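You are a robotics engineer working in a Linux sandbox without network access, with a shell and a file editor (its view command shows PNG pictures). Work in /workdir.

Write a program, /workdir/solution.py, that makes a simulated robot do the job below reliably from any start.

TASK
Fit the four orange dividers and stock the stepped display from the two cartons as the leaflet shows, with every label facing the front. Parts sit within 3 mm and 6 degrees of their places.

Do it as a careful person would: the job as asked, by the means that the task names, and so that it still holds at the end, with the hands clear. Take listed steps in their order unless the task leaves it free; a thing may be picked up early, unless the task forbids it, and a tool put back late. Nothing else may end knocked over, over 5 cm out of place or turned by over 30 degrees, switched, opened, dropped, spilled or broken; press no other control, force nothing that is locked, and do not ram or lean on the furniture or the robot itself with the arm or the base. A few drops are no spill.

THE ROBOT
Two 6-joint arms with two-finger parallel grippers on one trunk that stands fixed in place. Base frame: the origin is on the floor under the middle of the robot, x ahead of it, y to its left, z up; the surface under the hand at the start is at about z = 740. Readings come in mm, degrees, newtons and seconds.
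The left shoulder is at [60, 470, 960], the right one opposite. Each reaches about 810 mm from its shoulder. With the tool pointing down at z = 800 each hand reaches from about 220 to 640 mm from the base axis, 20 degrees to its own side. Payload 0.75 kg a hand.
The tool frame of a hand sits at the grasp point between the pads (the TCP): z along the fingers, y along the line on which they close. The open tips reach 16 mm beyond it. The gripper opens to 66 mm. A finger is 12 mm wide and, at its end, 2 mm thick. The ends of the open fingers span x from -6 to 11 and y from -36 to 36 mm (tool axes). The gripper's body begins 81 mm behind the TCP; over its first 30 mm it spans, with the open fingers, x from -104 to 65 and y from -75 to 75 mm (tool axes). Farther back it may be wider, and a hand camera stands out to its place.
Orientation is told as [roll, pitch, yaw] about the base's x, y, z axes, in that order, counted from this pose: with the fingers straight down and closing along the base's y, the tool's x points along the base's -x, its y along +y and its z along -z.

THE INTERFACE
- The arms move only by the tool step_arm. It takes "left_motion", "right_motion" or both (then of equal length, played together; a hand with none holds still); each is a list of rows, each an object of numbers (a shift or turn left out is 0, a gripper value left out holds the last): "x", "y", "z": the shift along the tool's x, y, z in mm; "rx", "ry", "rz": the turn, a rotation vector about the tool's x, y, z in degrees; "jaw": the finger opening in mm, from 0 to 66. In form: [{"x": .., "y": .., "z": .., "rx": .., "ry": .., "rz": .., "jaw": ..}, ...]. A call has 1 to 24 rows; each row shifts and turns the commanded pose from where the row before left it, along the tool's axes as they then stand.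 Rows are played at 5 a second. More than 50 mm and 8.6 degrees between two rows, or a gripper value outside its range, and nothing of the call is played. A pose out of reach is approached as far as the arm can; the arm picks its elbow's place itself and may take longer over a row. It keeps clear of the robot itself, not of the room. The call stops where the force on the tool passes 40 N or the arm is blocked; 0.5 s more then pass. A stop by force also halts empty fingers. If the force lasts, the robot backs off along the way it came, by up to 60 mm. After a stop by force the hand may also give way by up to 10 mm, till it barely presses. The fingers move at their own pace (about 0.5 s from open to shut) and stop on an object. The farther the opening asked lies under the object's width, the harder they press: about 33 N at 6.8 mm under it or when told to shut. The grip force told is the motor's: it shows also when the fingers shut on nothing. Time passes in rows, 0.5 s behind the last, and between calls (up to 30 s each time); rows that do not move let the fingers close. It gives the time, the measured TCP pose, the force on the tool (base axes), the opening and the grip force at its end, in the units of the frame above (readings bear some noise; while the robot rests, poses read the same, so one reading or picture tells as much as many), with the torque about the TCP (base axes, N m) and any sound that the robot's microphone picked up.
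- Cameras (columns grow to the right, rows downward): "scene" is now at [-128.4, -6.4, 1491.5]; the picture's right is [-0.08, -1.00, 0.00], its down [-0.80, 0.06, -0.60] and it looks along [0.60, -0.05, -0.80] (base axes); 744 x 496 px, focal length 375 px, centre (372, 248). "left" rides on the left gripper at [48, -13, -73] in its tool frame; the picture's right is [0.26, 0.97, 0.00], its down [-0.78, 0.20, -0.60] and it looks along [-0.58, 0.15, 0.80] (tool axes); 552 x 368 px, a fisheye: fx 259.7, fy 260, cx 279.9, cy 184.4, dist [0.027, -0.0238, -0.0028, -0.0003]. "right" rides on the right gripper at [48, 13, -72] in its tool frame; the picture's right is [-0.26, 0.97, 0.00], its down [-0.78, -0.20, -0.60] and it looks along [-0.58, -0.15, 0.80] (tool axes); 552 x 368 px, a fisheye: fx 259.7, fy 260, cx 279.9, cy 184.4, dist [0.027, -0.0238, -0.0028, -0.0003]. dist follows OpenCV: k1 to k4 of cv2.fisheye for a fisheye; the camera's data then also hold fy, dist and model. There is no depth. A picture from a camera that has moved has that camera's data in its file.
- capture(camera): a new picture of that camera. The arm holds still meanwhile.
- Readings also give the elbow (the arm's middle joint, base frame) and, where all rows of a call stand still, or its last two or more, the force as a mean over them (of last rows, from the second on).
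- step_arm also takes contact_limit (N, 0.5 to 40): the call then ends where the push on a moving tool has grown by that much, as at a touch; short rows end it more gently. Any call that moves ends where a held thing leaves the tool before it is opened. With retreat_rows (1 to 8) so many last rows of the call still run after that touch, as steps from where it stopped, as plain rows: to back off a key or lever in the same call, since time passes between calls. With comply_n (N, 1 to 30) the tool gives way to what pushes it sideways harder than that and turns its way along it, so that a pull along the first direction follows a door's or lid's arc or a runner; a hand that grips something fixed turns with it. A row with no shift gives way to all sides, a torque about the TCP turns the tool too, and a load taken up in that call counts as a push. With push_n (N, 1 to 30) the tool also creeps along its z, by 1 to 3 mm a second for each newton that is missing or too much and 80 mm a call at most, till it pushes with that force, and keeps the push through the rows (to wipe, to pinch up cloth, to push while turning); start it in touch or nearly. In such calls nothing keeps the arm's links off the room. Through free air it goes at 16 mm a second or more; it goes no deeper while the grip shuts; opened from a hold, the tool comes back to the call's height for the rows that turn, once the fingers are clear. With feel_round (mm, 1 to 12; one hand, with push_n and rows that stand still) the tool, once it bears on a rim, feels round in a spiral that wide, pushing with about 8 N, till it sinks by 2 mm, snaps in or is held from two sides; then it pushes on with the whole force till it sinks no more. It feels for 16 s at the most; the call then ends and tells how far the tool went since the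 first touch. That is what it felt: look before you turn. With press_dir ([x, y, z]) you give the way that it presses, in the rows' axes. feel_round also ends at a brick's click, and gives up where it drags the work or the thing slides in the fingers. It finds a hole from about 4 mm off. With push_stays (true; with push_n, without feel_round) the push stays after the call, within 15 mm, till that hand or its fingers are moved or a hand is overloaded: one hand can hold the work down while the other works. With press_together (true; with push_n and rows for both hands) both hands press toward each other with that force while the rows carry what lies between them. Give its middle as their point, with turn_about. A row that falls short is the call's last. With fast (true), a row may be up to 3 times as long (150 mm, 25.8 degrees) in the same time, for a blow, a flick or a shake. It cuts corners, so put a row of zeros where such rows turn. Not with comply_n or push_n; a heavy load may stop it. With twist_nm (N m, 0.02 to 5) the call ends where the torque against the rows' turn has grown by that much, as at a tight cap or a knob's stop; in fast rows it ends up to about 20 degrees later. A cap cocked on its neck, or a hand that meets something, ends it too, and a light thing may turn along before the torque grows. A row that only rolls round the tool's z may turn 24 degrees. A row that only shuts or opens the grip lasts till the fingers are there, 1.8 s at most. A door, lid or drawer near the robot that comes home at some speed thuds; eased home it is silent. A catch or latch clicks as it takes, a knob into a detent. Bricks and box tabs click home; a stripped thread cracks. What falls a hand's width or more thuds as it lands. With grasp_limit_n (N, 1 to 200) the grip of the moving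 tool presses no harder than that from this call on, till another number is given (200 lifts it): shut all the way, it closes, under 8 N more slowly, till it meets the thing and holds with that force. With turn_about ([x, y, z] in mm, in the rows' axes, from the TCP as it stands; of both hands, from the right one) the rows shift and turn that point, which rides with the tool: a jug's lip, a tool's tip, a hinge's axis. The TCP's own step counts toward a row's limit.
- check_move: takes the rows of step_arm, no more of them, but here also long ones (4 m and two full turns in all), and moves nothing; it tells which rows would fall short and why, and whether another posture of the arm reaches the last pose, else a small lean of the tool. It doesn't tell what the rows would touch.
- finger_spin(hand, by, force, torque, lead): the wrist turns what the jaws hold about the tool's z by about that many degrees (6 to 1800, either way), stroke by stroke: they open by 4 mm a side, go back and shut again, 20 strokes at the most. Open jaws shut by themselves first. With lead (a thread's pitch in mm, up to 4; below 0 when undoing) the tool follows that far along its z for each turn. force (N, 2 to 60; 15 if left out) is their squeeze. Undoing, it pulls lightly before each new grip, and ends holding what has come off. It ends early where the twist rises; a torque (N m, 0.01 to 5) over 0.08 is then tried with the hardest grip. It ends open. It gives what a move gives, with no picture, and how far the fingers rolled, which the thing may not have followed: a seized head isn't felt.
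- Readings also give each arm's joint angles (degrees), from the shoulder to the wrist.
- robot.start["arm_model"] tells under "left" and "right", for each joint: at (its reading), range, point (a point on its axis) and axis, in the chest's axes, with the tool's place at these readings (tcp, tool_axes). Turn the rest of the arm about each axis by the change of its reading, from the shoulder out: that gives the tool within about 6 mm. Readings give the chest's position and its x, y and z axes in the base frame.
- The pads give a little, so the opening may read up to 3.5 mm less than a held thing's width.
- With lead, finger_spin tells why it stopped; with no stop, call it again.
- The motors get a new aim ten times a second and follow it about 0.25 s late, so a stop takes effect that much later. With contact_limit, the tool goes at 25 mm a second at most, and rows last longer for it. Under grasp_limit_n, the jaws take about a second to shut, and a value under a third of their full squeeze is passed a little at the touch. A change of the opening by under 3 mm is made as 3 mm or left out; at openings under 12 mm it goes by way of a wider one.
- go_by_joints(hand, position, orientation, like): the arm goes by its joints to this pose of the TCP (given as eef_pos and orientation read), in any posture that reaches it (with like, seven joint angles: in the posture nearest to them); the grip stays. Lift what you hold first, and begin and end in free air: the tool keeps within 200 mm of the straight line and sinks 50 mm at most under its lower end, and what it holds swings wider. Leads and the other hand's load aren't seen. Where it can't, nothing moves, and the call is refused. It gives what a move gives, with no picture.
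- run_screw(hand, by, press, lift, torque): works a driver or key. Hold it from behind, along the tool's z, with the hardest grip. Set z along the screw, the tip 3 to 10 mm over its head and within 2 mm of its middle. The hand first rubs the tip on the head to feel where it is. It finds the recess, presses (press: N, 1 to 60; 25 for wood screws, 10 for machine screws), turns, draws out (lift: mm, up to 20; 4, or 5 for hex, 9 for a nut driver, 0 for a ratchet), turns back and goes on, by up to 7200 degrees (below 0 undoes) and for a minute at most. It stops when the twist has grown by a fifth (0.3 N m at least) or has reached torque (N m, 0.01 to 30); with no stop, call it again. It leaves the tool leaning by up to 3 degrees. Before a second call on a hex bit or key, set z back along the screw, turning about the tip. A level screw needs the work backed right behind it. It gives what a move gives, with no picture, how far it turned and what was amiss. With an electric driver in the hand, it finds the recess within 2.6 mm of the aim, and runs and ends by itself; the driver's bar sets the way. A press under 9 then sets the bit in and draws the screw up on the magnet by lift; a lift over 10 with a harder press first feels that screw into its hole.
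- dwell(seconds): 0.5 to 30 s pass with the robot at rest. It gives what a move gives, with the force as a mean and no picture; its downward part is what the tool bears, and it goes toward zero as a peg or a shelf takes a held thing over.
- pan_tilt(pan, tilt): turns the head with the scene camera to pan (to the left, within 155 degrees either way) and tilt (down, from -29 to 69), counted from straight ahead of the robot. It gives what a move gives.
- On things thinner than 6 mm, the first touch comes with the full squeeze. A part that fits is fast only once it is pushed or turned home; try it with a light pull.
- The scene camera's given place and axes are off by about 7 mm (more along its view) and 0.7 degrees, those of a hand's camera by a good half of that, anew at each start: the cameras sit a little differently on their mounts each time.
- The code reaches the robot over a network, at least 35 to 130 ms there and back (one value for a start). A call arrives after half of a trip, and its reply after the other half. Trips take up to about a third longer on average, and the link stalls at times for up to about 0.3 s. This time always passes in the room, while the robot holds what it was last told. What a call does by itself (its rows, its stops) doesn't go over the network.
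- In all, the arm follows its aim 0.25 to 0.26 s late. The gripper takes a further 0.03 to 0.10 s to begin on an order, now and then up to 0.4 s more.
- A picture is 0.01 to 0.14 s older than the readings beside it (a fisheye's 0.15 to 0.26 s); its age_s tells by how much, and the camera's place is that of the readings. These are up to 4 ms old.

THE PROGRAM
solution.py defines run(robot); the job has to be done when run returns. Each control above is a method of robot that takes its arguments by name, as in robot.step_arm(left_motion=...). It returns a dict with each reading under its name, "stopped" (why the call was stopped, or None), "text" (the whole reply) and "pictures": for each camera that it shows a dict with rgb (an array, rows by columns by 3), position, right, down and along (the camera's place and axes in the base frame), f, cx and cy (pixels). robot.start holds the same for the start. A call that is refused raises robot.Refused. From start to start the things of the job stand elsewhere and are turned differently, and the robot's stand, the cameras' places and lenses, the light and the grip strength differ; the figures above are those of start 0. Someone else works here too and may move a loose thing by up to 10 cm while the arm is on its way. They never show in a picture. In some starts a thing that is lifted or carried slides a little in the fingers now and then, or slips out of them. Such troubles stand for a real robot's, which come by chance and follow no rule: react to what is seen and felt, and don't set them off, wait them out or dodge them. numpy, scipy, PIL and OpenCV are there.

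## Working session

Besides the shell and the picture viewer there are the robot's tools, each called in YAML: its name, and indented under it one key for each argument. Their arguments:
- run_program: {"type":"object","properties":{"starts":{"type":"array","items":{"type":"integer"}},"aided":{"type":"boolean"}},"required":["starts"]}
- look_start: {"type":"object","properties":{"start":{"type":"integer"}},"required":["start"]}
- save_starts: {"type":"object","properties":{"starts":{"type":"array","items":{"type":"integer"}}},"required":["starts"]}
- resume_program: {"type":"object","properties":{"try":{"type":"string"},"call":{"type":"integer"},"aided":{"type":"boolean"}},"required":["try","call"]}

Start 0 reads:
time: 0.0
left_eef_pos: [282.5, 55.1, 1065.4]
left_orientation: [0.7, 0.5, -0.3]
left_wrist_force: [0.3, -0.1, 0.1]
left_wrist_torque: [0.02, 0.01, 0.0]
left_grip_width: 65.9
left_finger_force: 0.0
left_joint angles: [61.7, 24.7, 0.0, 54.3, 0.2, 101.9, 61.4]
left_elbow: [145.1, 312.0, 1208.0]
right_eef_pos: [404.5, -207.5, 1003.3]
right_orientation: [-0.6, 0.8, 0.2]
right_wrist_force: [-0.2, 0.6, 0.9]
right_wrist_torque: [-0.01, 0.02, -0.01]
right_grip_width: 65.9
right_finger_force: 0.1
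right_joint angles: [37.3, 15.7, 0.0, 80.0, 0.0, 85.3, 37.0]
right_elbow: [170.0, -386.0, 1233.1]
chest position: [0.2, -0.1, 959.9]
chest axes: [[1.0, -0.0002, 0.0], [0.0002, 1.0, 0.0], [0.0, 0.0, 1.0]]
head pan, tilt: [-4.6, 53.1]
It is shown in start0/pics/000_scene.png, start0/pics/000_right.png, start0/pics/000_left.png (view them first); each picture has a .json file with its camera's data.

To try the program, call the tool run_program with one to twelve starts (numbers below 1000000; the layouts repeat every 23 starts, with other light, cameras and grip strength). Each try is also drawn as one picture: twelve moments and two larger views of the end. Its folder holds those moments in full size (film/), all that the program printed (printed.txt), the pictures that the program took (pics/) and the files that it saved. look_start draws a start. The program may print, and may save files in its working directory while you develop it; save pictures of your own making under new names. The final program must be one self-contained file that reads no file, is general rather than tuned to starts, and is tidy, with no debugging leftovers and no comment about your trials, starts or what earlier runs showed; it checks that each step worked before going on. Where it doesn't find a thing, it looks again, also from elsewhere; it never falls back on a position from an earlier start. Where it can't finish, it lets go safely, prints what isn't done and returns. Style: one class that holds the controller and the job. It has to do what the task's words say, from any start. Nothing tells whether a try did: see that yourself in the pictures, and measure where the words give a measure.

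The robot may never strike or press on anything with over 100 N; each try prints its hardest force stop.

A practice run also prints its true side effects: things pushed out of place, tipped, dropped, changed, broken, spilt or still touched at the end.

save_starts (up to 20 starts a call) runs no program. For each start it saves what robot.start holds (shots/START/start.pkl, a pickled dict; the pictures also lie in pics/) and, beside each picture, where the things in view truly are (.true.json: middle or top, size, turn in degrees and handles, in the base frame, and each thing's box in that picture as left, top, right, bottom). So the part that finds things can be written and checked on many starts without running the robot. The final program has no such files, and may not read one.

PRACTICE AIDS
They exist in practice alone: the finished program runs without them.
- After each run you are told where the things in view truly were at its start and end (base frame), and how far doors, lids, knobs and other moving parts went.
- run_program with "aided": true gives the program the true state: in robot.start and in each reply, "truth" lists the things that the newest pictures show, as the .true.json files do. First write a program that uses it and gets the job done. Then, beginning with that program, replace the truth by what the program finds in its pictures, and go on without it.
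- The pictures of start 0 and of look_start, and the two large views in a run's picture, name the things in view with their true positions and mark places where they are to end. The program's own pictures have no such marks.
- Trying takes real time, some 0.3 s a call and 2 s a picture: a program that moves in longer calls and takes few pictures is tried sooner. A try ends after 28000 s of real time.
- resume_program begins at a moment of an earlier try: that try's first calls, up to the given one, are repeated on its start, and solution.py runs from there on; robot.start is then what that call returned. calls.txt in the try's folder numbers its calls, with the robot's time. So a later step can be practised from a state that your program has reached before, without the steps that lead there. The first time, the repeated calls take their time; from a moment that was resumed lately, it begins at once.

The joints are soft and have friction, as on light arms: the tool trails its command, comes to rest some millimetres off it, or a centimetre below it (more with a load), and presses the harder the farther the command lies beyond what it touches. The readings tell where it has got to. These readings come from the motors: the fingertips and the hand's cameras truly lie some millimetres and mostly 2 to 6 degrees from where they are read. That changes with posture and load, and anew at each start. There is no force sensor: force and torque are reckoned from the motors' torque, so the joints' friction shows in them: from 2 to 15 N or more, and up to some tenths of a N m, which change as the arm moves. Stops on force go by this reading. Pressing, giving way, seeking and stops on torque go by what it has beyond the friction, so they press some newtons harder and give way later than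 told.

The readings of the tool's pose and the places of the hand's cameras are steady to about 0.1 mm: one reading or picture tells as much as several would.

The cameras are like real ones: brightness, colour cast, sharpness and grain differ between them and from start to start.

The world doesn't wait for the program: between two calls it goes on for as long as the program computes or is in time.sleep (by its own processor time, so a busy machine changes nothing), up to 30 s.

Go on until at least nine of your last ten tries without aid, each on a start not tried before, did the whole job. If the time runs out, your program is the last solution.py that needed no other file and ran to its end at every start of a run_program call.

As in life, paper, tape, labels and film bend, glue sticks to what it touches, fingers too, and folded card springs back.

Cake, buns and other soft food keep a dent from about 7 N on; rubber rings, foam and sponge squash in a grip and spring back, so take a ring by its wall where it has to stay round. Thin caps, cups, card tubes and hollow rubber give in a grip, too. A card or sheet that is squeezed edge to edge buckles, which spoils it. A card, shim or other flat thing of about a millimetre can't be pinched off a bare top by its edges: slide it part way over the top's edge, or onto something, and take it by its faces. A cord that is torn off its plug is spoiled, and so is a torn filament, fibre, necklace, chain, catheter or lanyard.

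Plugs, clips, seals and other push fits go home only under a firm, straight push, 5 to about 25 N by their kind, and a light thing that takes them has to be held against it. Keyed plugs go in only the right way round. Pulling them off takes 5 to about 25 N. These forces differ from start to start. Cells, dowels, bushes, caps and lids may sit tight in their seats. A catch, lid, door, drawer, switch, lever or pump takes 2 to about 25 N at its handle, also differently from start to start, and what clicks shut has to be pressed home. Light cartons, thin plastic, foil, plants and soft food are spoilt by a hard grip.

```bash
cd /workdir; ls -laR . | head -50; cat start0/pics/*.json; nproc; free -g; python3 -c "import cv2, numpy, scipy; print(cv2.__version__, numpy.__version__, scipy.__version__)"; python3 --version
```

```text
.:
total 16
drwxr-xr-x  4 agent agent 4096 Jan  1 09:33 .
drwxr-xr-x 22 root  root  4096 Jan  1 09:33 ..
drwxr-xr-x  2 agent agent 4096 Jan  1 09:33 pics
drwxr-xr-x  3 agent agent 4096 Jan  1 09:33 start0

./pics:
total 8
drwxr-xr-x 2 agent agent 4096 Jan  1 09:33 .
drwxr-xr-x 4 agent agent 4096 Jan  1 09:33 ..

./start0:
total 12
drwxr-xr-x 3 agent agent 4096 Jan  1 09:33 .
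drwxr-xr-x 4 agent agent 4096 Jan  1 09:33 ..
drwxr-xr-x 2 agent agent 4096 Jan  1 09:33 pics

./start0/pics:
total 1224
drwxr-xr-x 2 agent agent   4096 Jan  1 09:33 .
drwxr-xr-x 3 agent agent   4096 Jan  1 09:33 ..
-rw-r--r-- 1 agent agent    272 Jan  1  1970 000_left.json
-rw-r--r-- 1 agent agent 338705 Jan  1  1970 000_left.png
-rw-r--r-- 1 agent agent    276 Jan  1  1970 000_right.json
-rw-r--r-- 1 agent agent 309692 Jan  1  1970 000_right.png
-rw-r--r-- 1 agent agent    190 Jan  1  1970 000_scene.json
-rw-r--r-- 1 agent agent 580699 Jan  1  1970 000_scene.png
{"position": [235.9, 42.4, 1137.6], "right": [-0.2499, 0.9682, 0.0143], "down": [0.7819, 0.1931, 0.5928], "along": [0.5711, 0.1593, -0.8053], "f": 259.7, "cx": 279.9, "cy": 184.4, "fy": 260.0, "dist": [0.027, -0.0238, -0.0028, -0.0003], "model": "fisheye", "age_s": 0.215}{"position": [357.5, -193.2, 1075.7], "right": [0.2527, 0.9675, -0.0132], "down": [0.7836, -0.1965, 0.5893], "along": [0.5676, -0.1593, -0.8077], "f": 259.7, "cx": 279.9, "cy": 184.4, "fy": 260.0, "dist": [0.027, -0.0238, -0.0028, -0.0003], "model": "fisheye", "age_s": 0.191}{"position": [-128.4, -6.4, 1491.5], "right": [-0.0808, -0.9967, 0.0], "down": [-0.7974, 0.0646, -0.6], "along": [0.598, -0.0485, -0.8], "f": 374.6, "cx": 372.0, "cy": 248.0, "age_s": 0.124}2
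               total        used        free      shared  buff/cache   available
Mem:               3           0           3           0           0           3
Swap:              0           0           0
4.12.0 2.3.5 1.16.1
Python 3.13.15
```

View /workdir/start0/pics/000_scene.png

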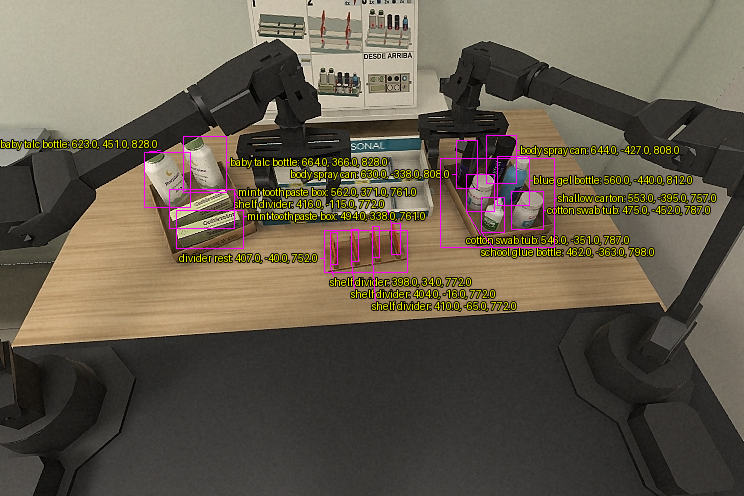

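View /workdir/start0/pics/000_right.png

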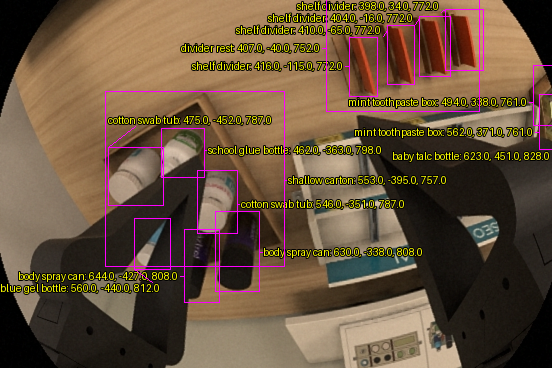

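View /workdir/start0/pics/000_left.png

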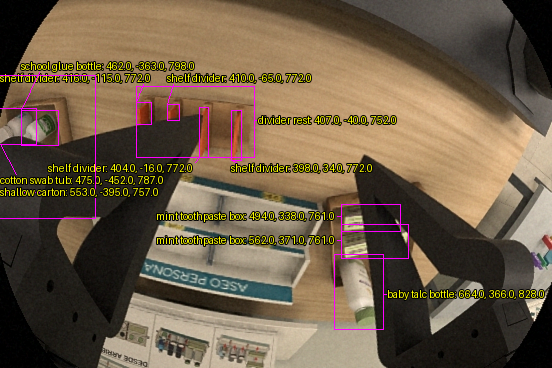

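save_starts:
  starts: [0,1,2,3,4,5,6,7,8,9,10,11,12,13,14,15,16,17,18,19]

```text
shots/0: start.pkl, pics/000_scene.true.json, pics/000_right.true.json, pics/000_left.true.json
shots/1: start.pkl, pics/000_scene.true.json, pics/000_right.true.json, pics/000_left.true.json
shots/2: start.pkl, pics/000_scene.true.json, pics/000_right.true.json, pics/000_left.true.json
shots/3: start.pkl, pics/000_scene.true.json, pics/000_right.true.json, pics/000_left.true.json
shots/4: start.pkl, pics/000_scene.true.json, pics/000_right.true.json, pics/000_left.true.json
shots/5: start.pkl, pics/000_scene.true.json, pics/000_right.true.json, pics/000_left.true.json
shots/6: start.pkl, pics/000_scene.true.json, pics/000_right.true.json, pics/000_left.true.json
shots/7: start.pkl, pics/000_scene.true.json, pics/000_right.true.json, pics/000_left.true.json
shots/8: start.pkl, pics/000_scene.true.json, pics/000_right.true.json, pics/000_left.true.json
shots/9: start.pkl, pics/000_scene.true.json, pics/000_right.true.json, pics/000_left.true.json
shots/10: start.pkl, pics/000_scene.true.json, pics/000_right.true.json, pics/000_left.true.json
shots/11: start.pkl, pics/000_scene.true.json, pics/000_right.true.json, pics/000_left.true.json
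shots/12: start.pkl, pics/000_scene.true.json, pics/000_right.true.json, pics/000_left.true.json
shots/13: start.pkl, pics/000_scene.true.json, pics/000_right.true.json, pics/000_left.true.json
shots/14: start.pkl, pics/000_scene.true.json, pics/000_right.true.json, pics/000_left.true.json
shots/15: start.pkl, pics/000_scene.true.json, pics/000_right.true.json, pics/000_left.true.json
shots/16: start.pkl, pics/000_scene.true.json, pics/000_right.true.json, pics/000_left.true.json
shots/17: start.pkl, pics/000_scene.true.json, pics/000_right.true.json, pics/000_left.true.json
shots/18: start.pkl, pics/000_scene.true.json, pics/000_right.true.json, pics/000_left.true.json
shots/19: start.pkl, pics/000_scene.true.json, pics/000_right.true.json, pics/000_left.true.json
```

look_start:
  start: 1

```text
time: 0.0
left_eef_pos: [331.3, 121.5, 1003.6]
left_orientation: [0.8, 0.6, -0.3]
left_wrist_force: [0.4, -0.5, 0.2]
left_wrist_torque: [-0.02, 0.01, 0.01]
left_grip_width: 65.9
left_finger_force: 0.0
left_joint angles: [52.1, 17.3, 0.0, 77.6, 0.0, 86.1, 51.8]
left_elbow: [149.9, 355.1, 1229.0]
right_eef_pos: [302.6, -738.3, 995.7]
right_orientation: [1.1, 1.2, -0.1]
right_wrist_force: [-0.4, 0.7, -0.6]
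right_wrist_torque: [0.02, 0.02, 0.0]
right_grip_width: 65.9
right_finger_force: 0.1
right_joint angles: [-47.8, 2.7, 0.0, 99.1, -0.2, 79.8, -47.7]
right_elbow: [109.9, -525.1, 1256.9]
chest position: [-0.1, -0.1, 960.1]
chest axes: [[1.0, -0.0002, 0.0], [0.0002, 1.0, 0.0], [0.0, 0.0, 1.0]]
head pan, tilt: [11.3, 52.5]
pictures: runs/002_start1/pics/000_scene.png, runs/002_start1/pics/000_right.png, runs/002_start1/pics/000_left.png
```

```bash
cd /workdir; ls -R shots/0 runs; cat shots/0/pics/000_scene.true.json; echo; python3 -c "
import pickle
d=pickle.load(open('shots/0/start.pkl','rb'))
for k,v in d.items():
    if k=='pictures':
        for c,p in v.items(): print(c,{a:(b if a!='rgb' else b.shape) for a,b in p.items()})
    else: print(k,repr(v))
"
```

```text
runs:
002_start1

runs/002_start1:
pics

runs/002_start1/pics:
000_left.json
000_left.png
000_right.json
000_right.png
000_scene.json
000_scene.png

shots/0:
pics
start.pkl

shots/0/pics:
000_left.json
000_left.png
000_left.true.json
000_right.json
000_right.png
000_right.true.json
000_scene.json
000_scene.png
000_scene.true.json
{"time_s": 0.0, "things": [{"name": "shelf divider", "centre": [398.0, 34.0, 772.0], "size": [4.0, 68.0, 48.0], "yaw": -83.0, "tilt": 0, "foot_top_z": [748.0, 796.0], "box": [330, 232, 337, 264]}, {"name": "shelf divider", "centre": [404.0, -16.0, 772.0], "size": [4.0, 68.0, 48.0], "yaw": -83.0, "tilt": 0, "foot_top_z": [748.0, 796.0], "box": [351, 229, 358, 261]}, {"name": "shelf divider", "centre": [410.0, -65.0, 772.0], "size": [4.0, 68.0, 48.0], "yaw": -83.0, "tilt": 0, "foot_top_z": [748.0, 796.0], "box": [372, 226, 379, 257]}, {"name": "shelf divider", "centre": [416.0, -115.0, 772.0], "size": [4.0, 68.0, 48.0], "yaw": -83.0, "tilt": 0, "foot_top_z": [748.0, 796.0], "box": [391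, 223, 400, 254]}, {"name": "baby talc bottle", "centre": [623.0, 451.0, 828.0], "size": [70.0, 48.0, 168.0], "yaw": -29.0, "tilt": 0, "foot_top_z": [744.0, 912.0], "box": [144, 152, 190, 207]}, {"name": "baby talc bottle", "centre": [664.0, 366.0, 828.0], "size": [70.0, 48.0, 168.0], "yaw": -114.0, "tilt": 0, "foot_top_z": [744.0, 912.0], "box": [183, 136, 226, 192]}, {"name": "body spray can", "centre": [630.0, -338.0, 808.0], "size": [49.0, 49.0, 128.0], "yaw": -21.0, "tilt": 0, "foot_top_z": [744.0, 872.0], "box": [456, 140, 477, 188]}, {"name": "body spray can", "centre": [644.0, -427.0, 808.0], "size": [49.0, 49.0, 128.0], "yaw": -126.0, "tilt": 0, "foot_top_z": [744.0, 872.0], "box": [486, 135, 516, 183]}, {"name": "blue gel bottle", "centre": [560.0, -440.0, 812.0], "size": [52.0, 52.0, 137.0], "yaw": -11.0, "tilt": 0, "foot_top_z": [744.0, 881.0], "box": [497, 156, 529, 205]}, {"name": "mint toothpaste box", "centre": [562.0, 371.0, 761.0], "size": [146.0, 40.0, 34.0], "yaw": -60.0, "tilt": 0, "foot_top_z": [744.0, 777.0], "box": [169, 189, 234, 228]}, {"name": "mint toothpaste box", "centre": [494.0, 338.0, 761.0], "size": [146.0, 40.0, 34.0], "yaw": -69.0, "tilt": 0, "foot_top_z": [744.0, 777.0], "box": [176, 210, 243, 248]}, {"name": "cotton swab tub", "centre": [546.0, -351.0, 787.0], "size": [55.0, 55.0, 86.0], "yaw": -146.0, "tilt": 0, "foot_top_z": [744.0, 830.0], "box": [466, 174, 494, 211]}, {"name": "cotton swab tub", "centre": [475.0, -452.0, 787.0], "size": [55.0, 55.0, 86.0], "yaw": -41.0, "tilt": 0, "foot_top_z": [744.0, 830.0], "box": [511, 191, 543, 229]}, {"name": "school glue bottle", "centre": [462.0, -363.0, 798.0], "size": [43.0, 32.0, 109.0], "yaw": -136.0, "tilt": 0, "foot_top_z": [744.0, 853.0], "box": [481, 197, 504, 232]}, {"name": "divider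 rest", "centre": [407.0, -40.0, 752.0], "size": [190.0, 80.0, 24.0], "yaw": -83.0, "tilt": 0, "foot_top_z": [740.0, 764.0], "box": [324, 230, 407, 272]}, {"name": "shallow carton", "centre": [553.0, -395.0, 757.0], "size": [200.0, 270.0, 35.0], "yaw": -81.0, "tilt": 0, "foot_top_z": [740.0, 775.0], "box": [440, 158, 554, 247]}]}
stopped None
text 'time: 0.0\nleft_eef_pos: [282.5, 55.1, 1065.4]\nleft_orientation: [0.7, 0.5, -0.3]\nleft_wrist_force: [0.3, -0.1, 0.1]\nleft_wrist_torque: [0.02, 0.01, 0.0]\nleft_grip_width: 65.9\nleft_finger_force: 0.0\nleft_joint angles: [61.7, 24.7, 0.0, 54.3, 0.2, 101.9, 61.4]\nleft_elbow: [145.1, 312.0, 1208.0]\nright_eef_pos: [404.5, -207.5, 1003.3]\nright_orientation: [-0.6, 0.8, 0.2]\nright_wrist_force: [-0.2, 0.6, 0.9]\nright_wrist_torque: [-0.01, 0.02, -0.01]\nright_grip_width: 65.9\nright_finger_force: 0.1\nright_joint angles: [37.3, 15.7, 0.0, 80.0, 0.0, 85.3, 37.0]\nright_elbow: [170.0, -386.0, 1233.1]\nchest position: [0.2, -0.1, 959.9]\nchest axes: [[1.0, -0.0002, 0.0], [0.0002, 1.0, 0.0], [0.0, 0.0, 1.0]]\nhead pan, tilt: [-4.6, 53.1]'
time 0.0
left_eef_pos [282.5, 55.1, 1065.4]
left_orientation [0.7, 0.5, -0.3]
left_wrist_force [0.3, -0.1, 0.1]
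left_wrist_torque [0.02, 0.01, 0.0]
left_grip_width 65.9
left_finger_force 0.0
left_joint angles [61.7, 24.7, 0.0, 54.3, 0.2, 101.9, 61.4]
left_elbow [145.1, 312.0, 1208.0]
right_eef_pos [404.5, -207.5, 1003.3]
right_orientation [-0.6, 0.8, 0.2]
right_wrist_force [-0.2, 0.6, 0.9]
right_wrist_torque [-0.01, 0.02, -0.01]
right_grip_width 65.9
right_finger_force 0.1
right_joint angles [37.3, 15.7, 0.0, 80.0, 0.0, 85.3, 37.0]
right_elbow [170.0, -386.0, 1233.1]
chest position [0.2, -0.1, 959.9]
chest axes [[1.0, -0.0002, 0.0], [0.0002, 1.0, 0.0], [0.0, 0.0, 1.0]]
head pan, tilt [-4.6, 53.1]
scene {'position': array([-128.4,   -6.4, 1491.5]), 'right': array([-0.0808, -0.9967,  0.    ]), 'down': array([-0.7974,  0.0646, -0.6   ]), 'along': array([ 0.598 , -0.0485, -0.8   ]), 'f': 374.6, 'cx': 372.0, 'cy': 248.0, 'age_s': 0.124, 'rgb': (496, 744, 3)}
right {'position': array([ 357.5, -193.2, 1075.7]), 'right': array([ 0.2527,  0.9675, -0.0132]), 'down': array([ 0.7836, -0.1965,  0.5893]), 'along': array([ 0.5676, -0.1593, -0.8077]), 'f': 259.7, 'cx': 279.9, 'cy': 184.4, 'fy': 260.0, 'dist': array([ 0.027 , -0.0238, -0.0028, -0.0003]), 'model': 'fisheye', 'age_s': 0.191, 'rgb': (368, 552, 3)}
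left {'position': array([ 235.9,   42.4, 1137.6]), 'right': array([-0.2499,  0.9682,  0.0143]), 'down': array([0.7819, 0.1931, 0.5928]), 'along': array([ 0.5711,  0.1593, -0.8053]), 'f': 259.7, 'cx': 279.9, 'cy': 184.4, 'fy': 260.0, 'dist': array([ 0.027 , -0.0238, -0.0028, -0.0003]), 'model': 'fisheye', 'age_s': 0.215, 'rgb': (368, 552, 3)}
arm_model {'left': {'at': [61.71, 24.69, 0.0, 54.27, 0.19, 101.93, 61.37], 'range': [[-175.0, 175.0], [-104.0, 70.0], [0.0, 0.0], [2.0, 178.0], [-175.0, 175.0], [-105.0, 126.0], [-175.0, 175.0]], 'point': [[60.0, 470.0, -48.0], [60.0, 470.0, 0.0], [60.0, 470.0, 0.0], [145.0, 312.0, 247.7], [238.1, 139.2, 286.0], [284.6, 52.8, 305.2], [283.5, 54.0, 200.4]], 'axis': [[0.0, 0.0, -1.0], [0.8805, 0.474, 0.0], [0.0, 0.0, 0.0], [0.8805, 0.474, 0.0], [-0.4652, 0.8642, -0.1915], [0.8808, 0.4734, -0.0032], [0.0102, -0.0122, 0.9999]], 'slides': [False, False, False, False, False, False, False], 'tcp': [282.6, 55.2, 105.4], 'tool_axes': [[-0.9999, 0.0057, 0.0094], [0.0059, 0.9999, 0.0122], [-0.0094, 0.0122, -0.9999]]}, 'right': {'at': [37.32, 15.65, 0.0, 80.03, -0.02, 85.33, 37.05], 'range': [[-175.0, 175.0], [-104.0, 70.0], [0.0, 0.0], [2.0, 178.0], [-175.0, 175.0], [-105.0, 126.0], [-175.0, 175.0]], 'point': [[60.0, -470.0, -48.1], [60.0, -470.0, 0.0], [60.0, -470.0, 0.0], [170.0, -386.2, 272.8], [328.2, -265.5, 253.0], [407.4, -205.2, 243.1], [405.9, -206.3, 138.4]], 'axis': [[0.0, 0.0, 1.0], [-0.6063, 0.7952, 0.0], [0.0, 0.0, 0.0], [-0.6063, 0.7952, 0.0], [0.7913, 0.6033, -0.099], [-0.6063, 0.7952, -0.0004], [-0.0139, -0.0111, -0.9998]], 'slides': [False, False, False, False, False, False, False], 'tcp': [404.7, -207.4, 43.4], 'tool_axes': [[-0.9999, -0.004, 0.0131], [-0.0041, 0.9999, -0.011], [-0.0131, -0.0111, -0.9999]]}}
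```

View /workdir/runs/002_start1/pics/000_scene.png

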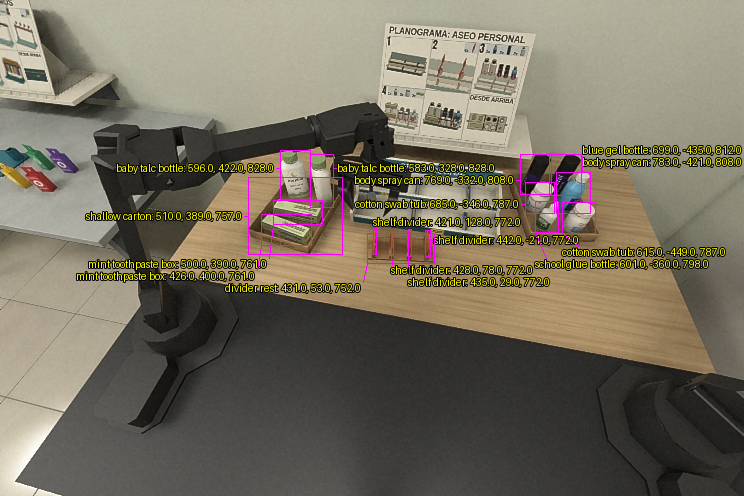

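```bash
cd /workdir; mkdir -p w; cat > w/mont.py <<'E'
import pickle, numpy as np, cv2
ims=[pickle.load(open(f'shots/{i}/start.pkl','rb'))['pictures']['scene']['rgb'] for i in range(20)]
for k in range(0,20,4):
    a=np.vstack([np.hstack(ims[k:k+2]),np.hstack(ims[k+2:k+4])])
    cv2.imwrite(f'w/m{k}.png',a[:,:,::-1])
cv2.imwrite('w/l1.png',cv2.resize(ims[1][10:280,230:620,::-1],None,fx=4,fy=4,interpolation=cv2.INTER_CUBIC))
E
python3 w/mont.py
```

```text
(no output)
```

View /workdir/w/l1.png

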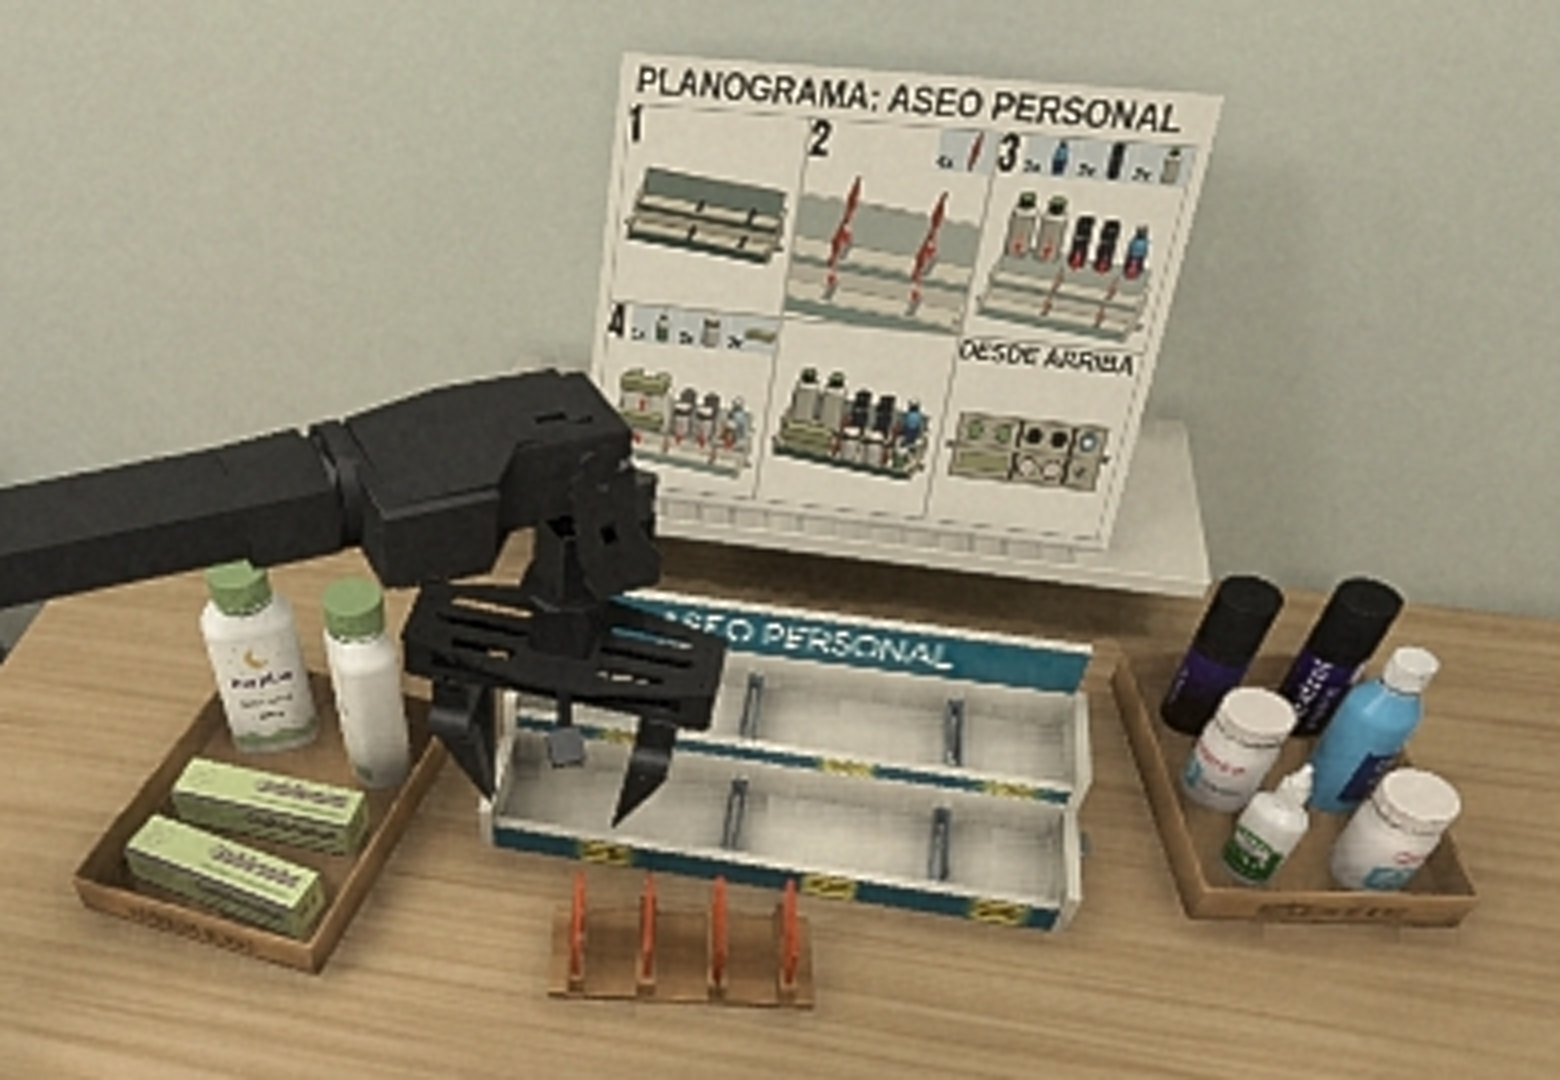

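View /workdir/w/m0.png

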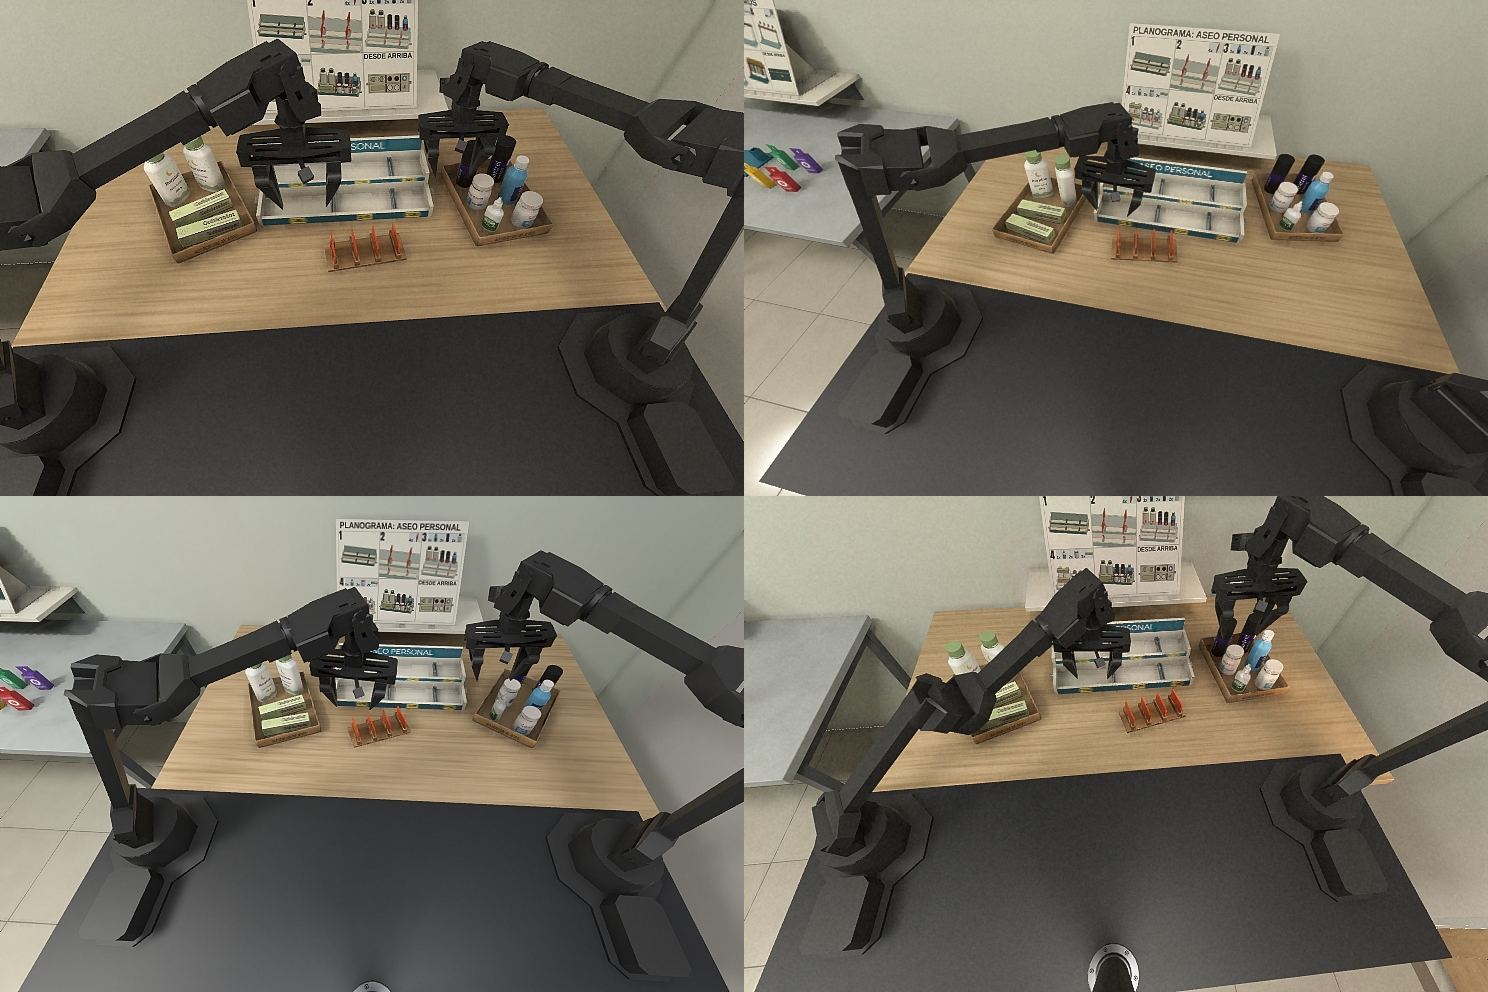

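View /workdir/w/m4.png

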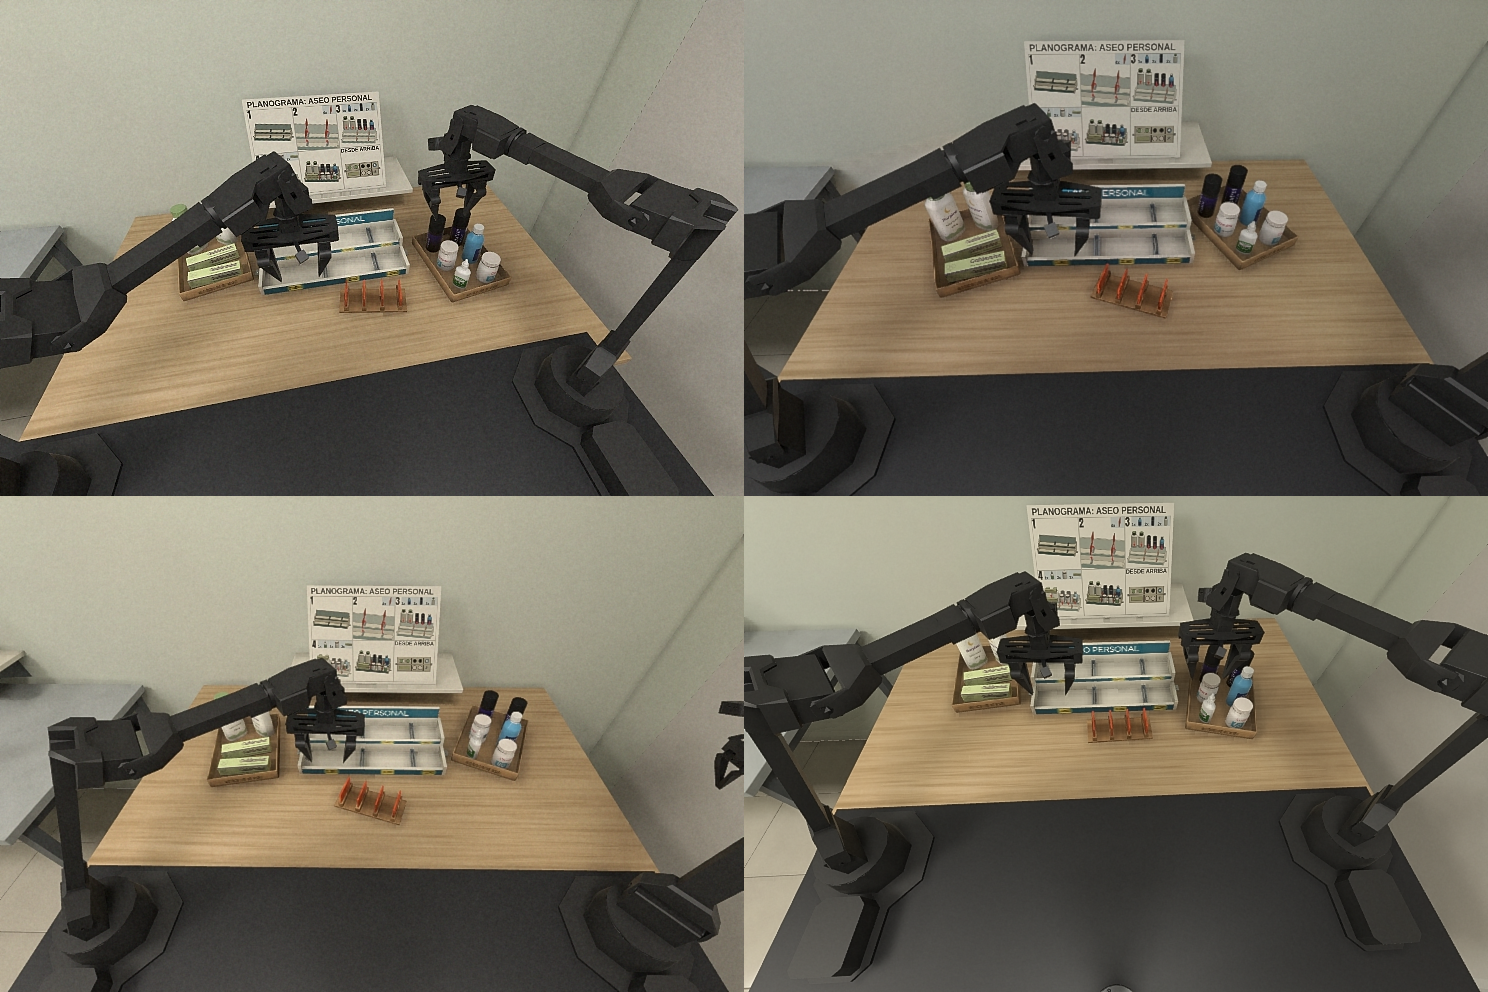

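```bash
cd /workdir; cat > w/tr.py <<'E'
import json,glob,sys
for i in range(20):
    seen={}
    for c in ['scene','left','right']:
        for t in json.load(open(f'shots/{i}/pics/000_{c}.true.json'))['things']:
            seen[(t['name'],tuple(t['centre']))]=t
    print('---',i)
    s=''
    for k,t in sorted(seen.items()):
        extra={a:b for a,b in t.items() if a not in('name','centre','size','yaw','tilt','foot_top_z','box')}
        if t['name']=='shelf divider': continue
        s+=f"{t['name'].split()[-2][:5]}{[int(v) for v in t['centre']][:2]}@{int(t['yaw'])}{extra if extra else ''} ".replace(', ',',')
    print(s)
names={}
for f in glob.glob('shots/*/pics/*.true.json'):
    for t in json.load(open(f))['things']:
        names.setdefault(t['name'],set()).add((tuple(t['size']),tuple(t['foot_top_z'])))
for n,v in names.items(): print(n,v)
E
python3 w/tr.py
```

```text
--- 0
talc[623,451]@-29 talc[664,366]@-114 gel[560,-440]@-11 spray[630,-338]@-21 spray[644,-427]@-126 swab[475,-452]@-41 swab[546,-351]@-146 divid[407,-40]@-83 tooth[494,338]@-69 tooth[562,371]@-60 glue[462,-363]@-136 shall[553,-395]@-81 
--- 1
talc[583,328]@-148 talc[596,422]@-63 gel[699,-435]@-11 spray[769,-332]@-21 spray[783,-421]@-126 swab[615,-449]@-41 swab[685,-346]@-146 divid[431,53]@-82 tooth[426,400]@-103 tooth[500,390]@-94 glue[601,-360]@-136 shall[510,389]@-98 
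--- 2
talc[592,411]@-33 talc[627,322]@-118 gel[555,-488]@-52 spray[627,-533]@-167 spray[675,-457]@-62 swab[483,-443]@-82 swab[603,-412]@173 divid[460,13]@-69 tooth[455,308]@-73 tooth[525,336]@-64 glue[531,-367]@-177 
--- 3
talc[564,376]@-34 talc[599,287]@-119 gel[577,-546]@-14 spray[652,-447]@-24 spray[661,-537]@-129 swab[492,-555]@-44 swab[567,-456]@-149 divid[405,-173]@-77 tooth[427,274]@-74 tooth[497,301]@-65 glue[483,-465]@-139 shall[506,305]@-69 
--- 4
talc[753,388]@-42 talc[775,296]@-127 gel[534,-486]@-11 spray[605,-384]@-21 spray[618,-473]@-126 swab[450,-499]@-41 swab[521,-397]@-146 divid[430,-142]@-100 tooth[603,306]@-82 tooth[676,324]@-73 glue[437,-410]@-136 shall[527,-441]@-81 
--- 5
talc[636,440]@-34 talc[669,351]@-119 gel[667,-412]@6 spray[704,-293]@-4 spray[743,-374]@-109 swab[591,-449]@-24 swab[627,-331]@-129 divid[413,-56]@-110 tooth[497,340]@-74 tooth[568,366]@-65 glue[551,-368]@-119 
--- 6
talc[677,466]@-44 talc[696,373]@-129 gel[635,-438]@-44 spray[713,-473]@-159 spray[750,-391]@-54 swab[558,-403]@-74 swab[673,-356]@-179 divid[403,3]@-108 tooth[524,390]@-84 tooth[598,405]@-75 glue[595,-321]@-169 
--- 7
talc[749,438]@-48 talc[762,344]@-133 gel[530,-411]@-34 spray[613,-432]@-149 spray[634,-344]@-44 swab[448,-391]@-64 swab[552,-324]@-169 divid[439,-41]@-88 tooth[591,372]@-88 tooth[666,382]@-79 glue[469,-304]@-159 shall[541,-368]@-104 
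--- 8
talc[687,454]@-44 talc[704,361]@-129 gel[602,-448]@-40 spray[682,-476]@-155 spray[712,-392]@-50 swab[522,-419]@-70 swab[632,-363]@-175 divid[405,-74]@-108 tooth[533,379]@-84 tooth[607,393]@-75 glue[552,-335]@-165 
--- 9
talc[780,335]@-142 talc[784,430]@-57 gel[511,-436]@-36 spray[593,-459]@-151 spray[617,-372]@-46 swab[429,-413]@-66 swab[535,-349]@-171 divid[442,-29]@-96 tooth[617,390]@-97 tooth[692,388]@-88 glue[454,-326]@-161 shall[523,-392]@-106 
--- 10
talc[613,334]@-165 talc[652,420]@-80 gel[484,-398]@-21 spray[569,-400]@-136 spray[571,-310]@-31 swab[399,-396]@-51 swab[486,-308]@-156 divid[435,6]@-102 tooth[484,448]@-120 tooth[552,417]@-111 glue[401,-306]@-146 shall[485,-353]@-91 
--- 11
talc[576,386]@-160 talc[609,476]@-75 gel[629,-395]@-13 spray[702,-295]@-23 spray[713,-385]@-128 swab[545,-405]@-43 swab[618,-306]@-148 divid[437,-83]@-84 tooth[438,489]@-115 tooth[509,464]@-106 glue[534,-316]@-138 
--- 12
talc[682,372]@-46 talc[697,278]@-131 gel[512,-456]@-30 spray[596,-471]@-145 spray[611,-382]@-40 swab[428,-442]@-60 swab[527,-368]@-165 divid[398,-103]@-111 tooth[526,300]@-86 tooth[600,313]@-77 glue[443,-353]@-155 shall[519,-412]@-100 
--- 13
talc[688,313]@-167 talc[732,397]@-82 gel[615,-425]@-15 spray[693,-329]@-25 spray[700,-419]@-130 swab[531,-432]@-45 swab[608,-336]@-150 divid[413,87]@-89 tooth[564,432]@-122 tooth[631,398]@-113 glue[524,-342]@-140 
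--- 14
talc[716,281]@-157 talc[743,372]@-72 gel[630,-460]@-29 spray[714,-473]@-144 spray[727,-384]@-39 swab[546,-448]@-59 swab[643,-371]@-164 divid[404,69]@-108 tooth[572,377]@-112 tooth[644,355]@-103 glue[559,-359]@-154 
--- 15
talc[747,333]@-149 talc[761,427]@-64 gel[547,-401]@-39 spray[627,-429]@-154 spray[657,-344]@-49 swab[466,-372]@-69 swab[577,-316]@-174 divid[416,-19]@-109 tooth[592,406]@-104 tooth[666,395]@-95 glue[496,-288]@-164 shall[562,-358]@-109 
--- 16
talc[740,545]@-48 talc[752,451]@-133 gel[544,-334]@-27 spray[628,-344]@-142 spray[639,-255]@-37 swab[460,-324]@-57 swab[555,-245]@-162 divid[401,62]@-61 tooth[582,479]@-88 tooth[657,489]@-79 glue[470,-235]@-152 shall[549,-290]@-97 
--- 17
talc[594,423]@-42 talc[614,330]@-127 gel[619,-410]@-7 spray[681,-302]@-17 spray[702,-390]@-122 swab[536,-430]@-37 swab[598,-322]@-142 divid[413,36]@-80 tooth[443,343]@-82 tooth[516,360]@-73 glue[515,-342]@-132 shall[525,362]@-77 
--- 18
talc[613,539]@-28 talc[656,454]@-113 gel[556,-392]@-21 spray[641,-394]@-136 spray[643,-304]@-31 swab[471,-390]@-51 swab[558,-302]@-156 divid[403,54]@-111 tooth[486,424]@-68 tooth[553,458]@-59 glue[473,-300]@-146 shall[557,-347]@-91 
--- 19
talc[703,289]@-154 talc[725,381]@-69 gel[567,-430]@-39 spray[647,-457]@-154 spray[676,-371]@-49 swab[486,-402]@-69 swab[595,-344]@-174 divid[393,-14]@-88 tooth[554,377]@-109 tooth[627,359]@-100 glue[515,-317]@-164 shall[581,-387]@-109 
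shelf divider {((4.0, 68.0, 48.0), (748.0, 796.0))}
baby talc bottle {((70.0, 48.0, 168.0), (744.0, 912.0))}
body spray can {((49.0, 49.0, 128.0), (744.0, 872.0))}
blue gel bottle {((52.0, 52.0, 137.0), (744.0, 881.0))}
mint toothpaste box {((146.0, 40.0, 34.0), (744.0, 777.0))}
cotton swab tub {((55.0, 55.0, 86.0), (744.0, 830.0))}
school glue bottle {((43.0, 32.0, 109.0), (744.0, 853.0))}
divider rest {((190.0, 80.0, 24.0), (740.0, 764.0))}
shallow carton {((200.0, 270.0, 35.0), (740.0, 775.0))}
```

save_starts:
  starts: [20,21,22,23,24,46]

```text
shots/20: start.pkl, pics/000_scene.true.json, pics/000_right.true.json, pics/000_left.true.json
shots/21: start.pkl, pics/000_scene.true.json, pics/000_right.true.json, pics/000_left.true.json
shots/22: start.pkl, pics/000_scene.true.json, pics/000_right.true.json, pics/000_left.true.json
shots/23: start.pkl, pics/000_scene.true.json, pics/000_right.true.json, pics/000_left.true.json
shots/24: start.pkl, pics/000_scene.true.json, pics/000_right.true.json, pics/000_left.true.json
shots/46: start.pkl, pics/000_scene.true.json, pics/000_right.true.json, pics/000_left.true.json
```

```bash
cd /workdir; sed -i 's/range(20)/[20,21,22,23,24,46]/' w/tr.py; python3 w/tr.py | head -12
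cat > w/base.py <<'E'
import numpy as np, pickle, time
from scipy.spatial.transform import Rotation as Rot
R0 = np.diag([-1., 1., -1.])
def ori2R(o): return Rot.from_euler('xyz', o, degrees=True).as_matrix() @ R0
def R2ori(R): return Rot.from_matrix(R @ R0.T).as_euler('xyz', degrees=True)
def toolR(az, pitch, roll=0):
    """az: heading, pitch: lean forward from straight down, roll about tool z"""
    return Rot.from_euler('z', az, degrees=True).as_matrix() @ Rot.from_euler('y', -pitch, degrees=True).as_matrix() @ R0 @ Rot.from_euler('z', roll, degrees=True).as_matrix()
class Ex:
    def __init__(s, robot):
        s.r = robot; s.last = robot.start; s.log = []
        s.cmd = {h: (np.array(s.last[h+'_eef_pos'], float), ori2R(s.last[h+'_orientation'])) for h in ('left', 'right')}
    def rec(s, tag, rep):
        d = {k: v for k, v in rep.items() if k != 'pictures'}
        d['pictures'] = {c: dict(p) for c, p in rep.get('pictures', {}).items()} if tag.startswith('cap') else {}
        d['tag'] = tag; d['cmd'] = dict(s.cmd); s.log.append(d)
    def rows(s, h, p, R, step=35, turn=7, n=None):
        p0, Ra = s.cmd[h]; p = np.array(p, float)
        rv = Rot.from_matrix(Ra.T @ R).as_rotvec(degrees=True)
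        n = n or max(1, int(np.ceil(max(np.linalg.norm(p-p0)/step, np.linalg.norm(rv)/turn))))
        out = []; Rc = Ra
        for i in range(n):
            d = Rc.T @ (p-p0)/n
            out.append(dict(x=d[0], y=d[1], z=d[2], rx=rv[0]/n, ry=rv[1]/n, rz=rv[2]/n))
            Rc = Rc @ Rot.from_rotvec(rv/n, degrees=True).as_matrix()
        s.cmd[h] = (p, R)
        return [{k: float(v) for k, v in r.items()} for r in out]
    def go(s, h, p, R, jaw=None, step=35, turn=7, n=None, quiet=False, **kw):
        rows = s.rows(h, p, R, step, turn, n)
        if jaw is not None: rows[0]['jaw'] = jaw
        for i in range(0, len(rows), 24):
            rep = s.r.step_arm(**{h+'_motion': rows[i:i+24]}, **kw)
            s.last = rep
            if rep['stopped']: print('STOP', rep['stopped']); break
        s.rec('go '+h, rep)
        e = np.array(rep[h+'_eef_pos'])-p
        ea = Rot.from_matrix(ori2R(rep[h+'_orientation']) @ R.T).as_rotvec(degrees=True)
        if not quiet: print(h, np.round(p, 1), 'err', e.round(1), ea.round(1), 'q', rep[h+'_joint angles'], 'F', rep[h+'_wrist_force'], 't', rep['time'])
        return rep
    def cap(s, c, tag=''):
        rep = s.r.capture(camera=c); s.rec('cap '+c+' '+tag, rep); return rep
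    def save(s, n='log.pkl'): pickle.dump(s.log, open(n, 'wb'))
E
cat > w/e1.py <<'E'
def run(robot):
    e = Ex(robot)
    t=time.time()
    rep=e.go('left', [330, 620, 1050], toolR(0, 0))
    print(time.time()-t, rep.keys(), rep['pictures'].keys()); print(rep['text'])
    e.go('right', [330, -650, 1050], toolR(0, 0))
    rep=robot.pan_tilt(pan=0, tilt=42); print(rep['text'], rep['pictures'].keys())
    rep=e.cap('scene'); print(rep['text'])
    print(rep.get('truth'))
    for p, az, pit in [([450,-200,1000],30,0),([520,-100,950],30,10),([560,-60,930],30,20),([560,-60,1000],20,45),([600,-60,1050],20,55)]:
        e.go('right', p, toolR(az, pit)); e.cap('right')
    e.cap('scene')
    e.go('right', [330, -650, 1050], toolR(0, 0))
    for p, az, pit in [([450,200,1000],-30,0),([520,100,950],-30,10),([560,100,930],-30,20)]:
        e.go('left', p, toolR(az, pit)); e.cap('left')
    print(robot.check_move(left_motion=[dict(x=-200,z=0)]))
    e.go('left', [330, 620, 1050], toolR(0, 0))
    e.save()
E
cat w/base.py w/e1.py > solution.py
```

```text
--- 20
talc[571,377]@-24 talc[619,295]@-109 gel[589,-532]@-13 spray[663,-432]@-23 spray[673,-522]@-128 swab[504,-542]@-43 swab[578,-442]@-148 divid[410,-110]@-61 tooth[452,254]@-64 tooth[516,292]@-55 glue[494,-452]@-138 shall[525,298]@-59 
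--- 21
talc[741,368]@-154 talc[765,460]@-69 gel[564,-403]@-47 spray[640,-442]@-162 spray[681,-361]@-57 swab[489,-365]@-77 swab[605,-323]@178 divid[452,-48]@-89 tooth[594,458]@-109 tooth[666,439]@-100 glue[529,-285]@-172 shall[585,-363]@-117 
--- 22
talc[758,342]@-145 talc[767,436]@-60 gel[531,-427]@-39 spray[611,-455]@-154 spray[641,-370]@-49 swab[451,-398]@-69 swab[561,-342]@-174 divid[434,61]@-90 tooth[599,406]@-100 tooth[673,400]@-91 glue[481,-313]@-164 
--- 23
talc[623,451]@-29 talc[664,366]@-114 gel[560,-440]@-11 spray[630,-338]@-21 spray[644,-427]@-126 swab[476,-452]@-41 swab[546,-351]@-146 divid[407,-40]@-83 tooth[494,338]@-69 tooth[561,371]@-60 glue[462,-363]@-136 shall[553,-395]@-81 
--- 24
talc[583,328]@-148 talc[596,422]@-63 gel[699,-435]@-11 spray[769,-332]@-21 spray[783,-421]@-126 swab[615,-449]@-41 swab[685,-346]@-146 divid[431,53]@-82 tooth[426,400]@-103 tooth[500,390]@-94 glue[601,-360]@-136 shall[510,389]@-98 
--- 46
talc[623,451]@-29 talc[664,366]@-114 gel[560,-440]@-11 spray[630,-338]@-21 spray[644,-427]@-126 swab[475,-452]@-41 swab[546,-351]@-146 divid[407,-40]@-83 tooth[494,338]@-69 tooth[562,371]@-60 glue[462,-363]@-136 
```

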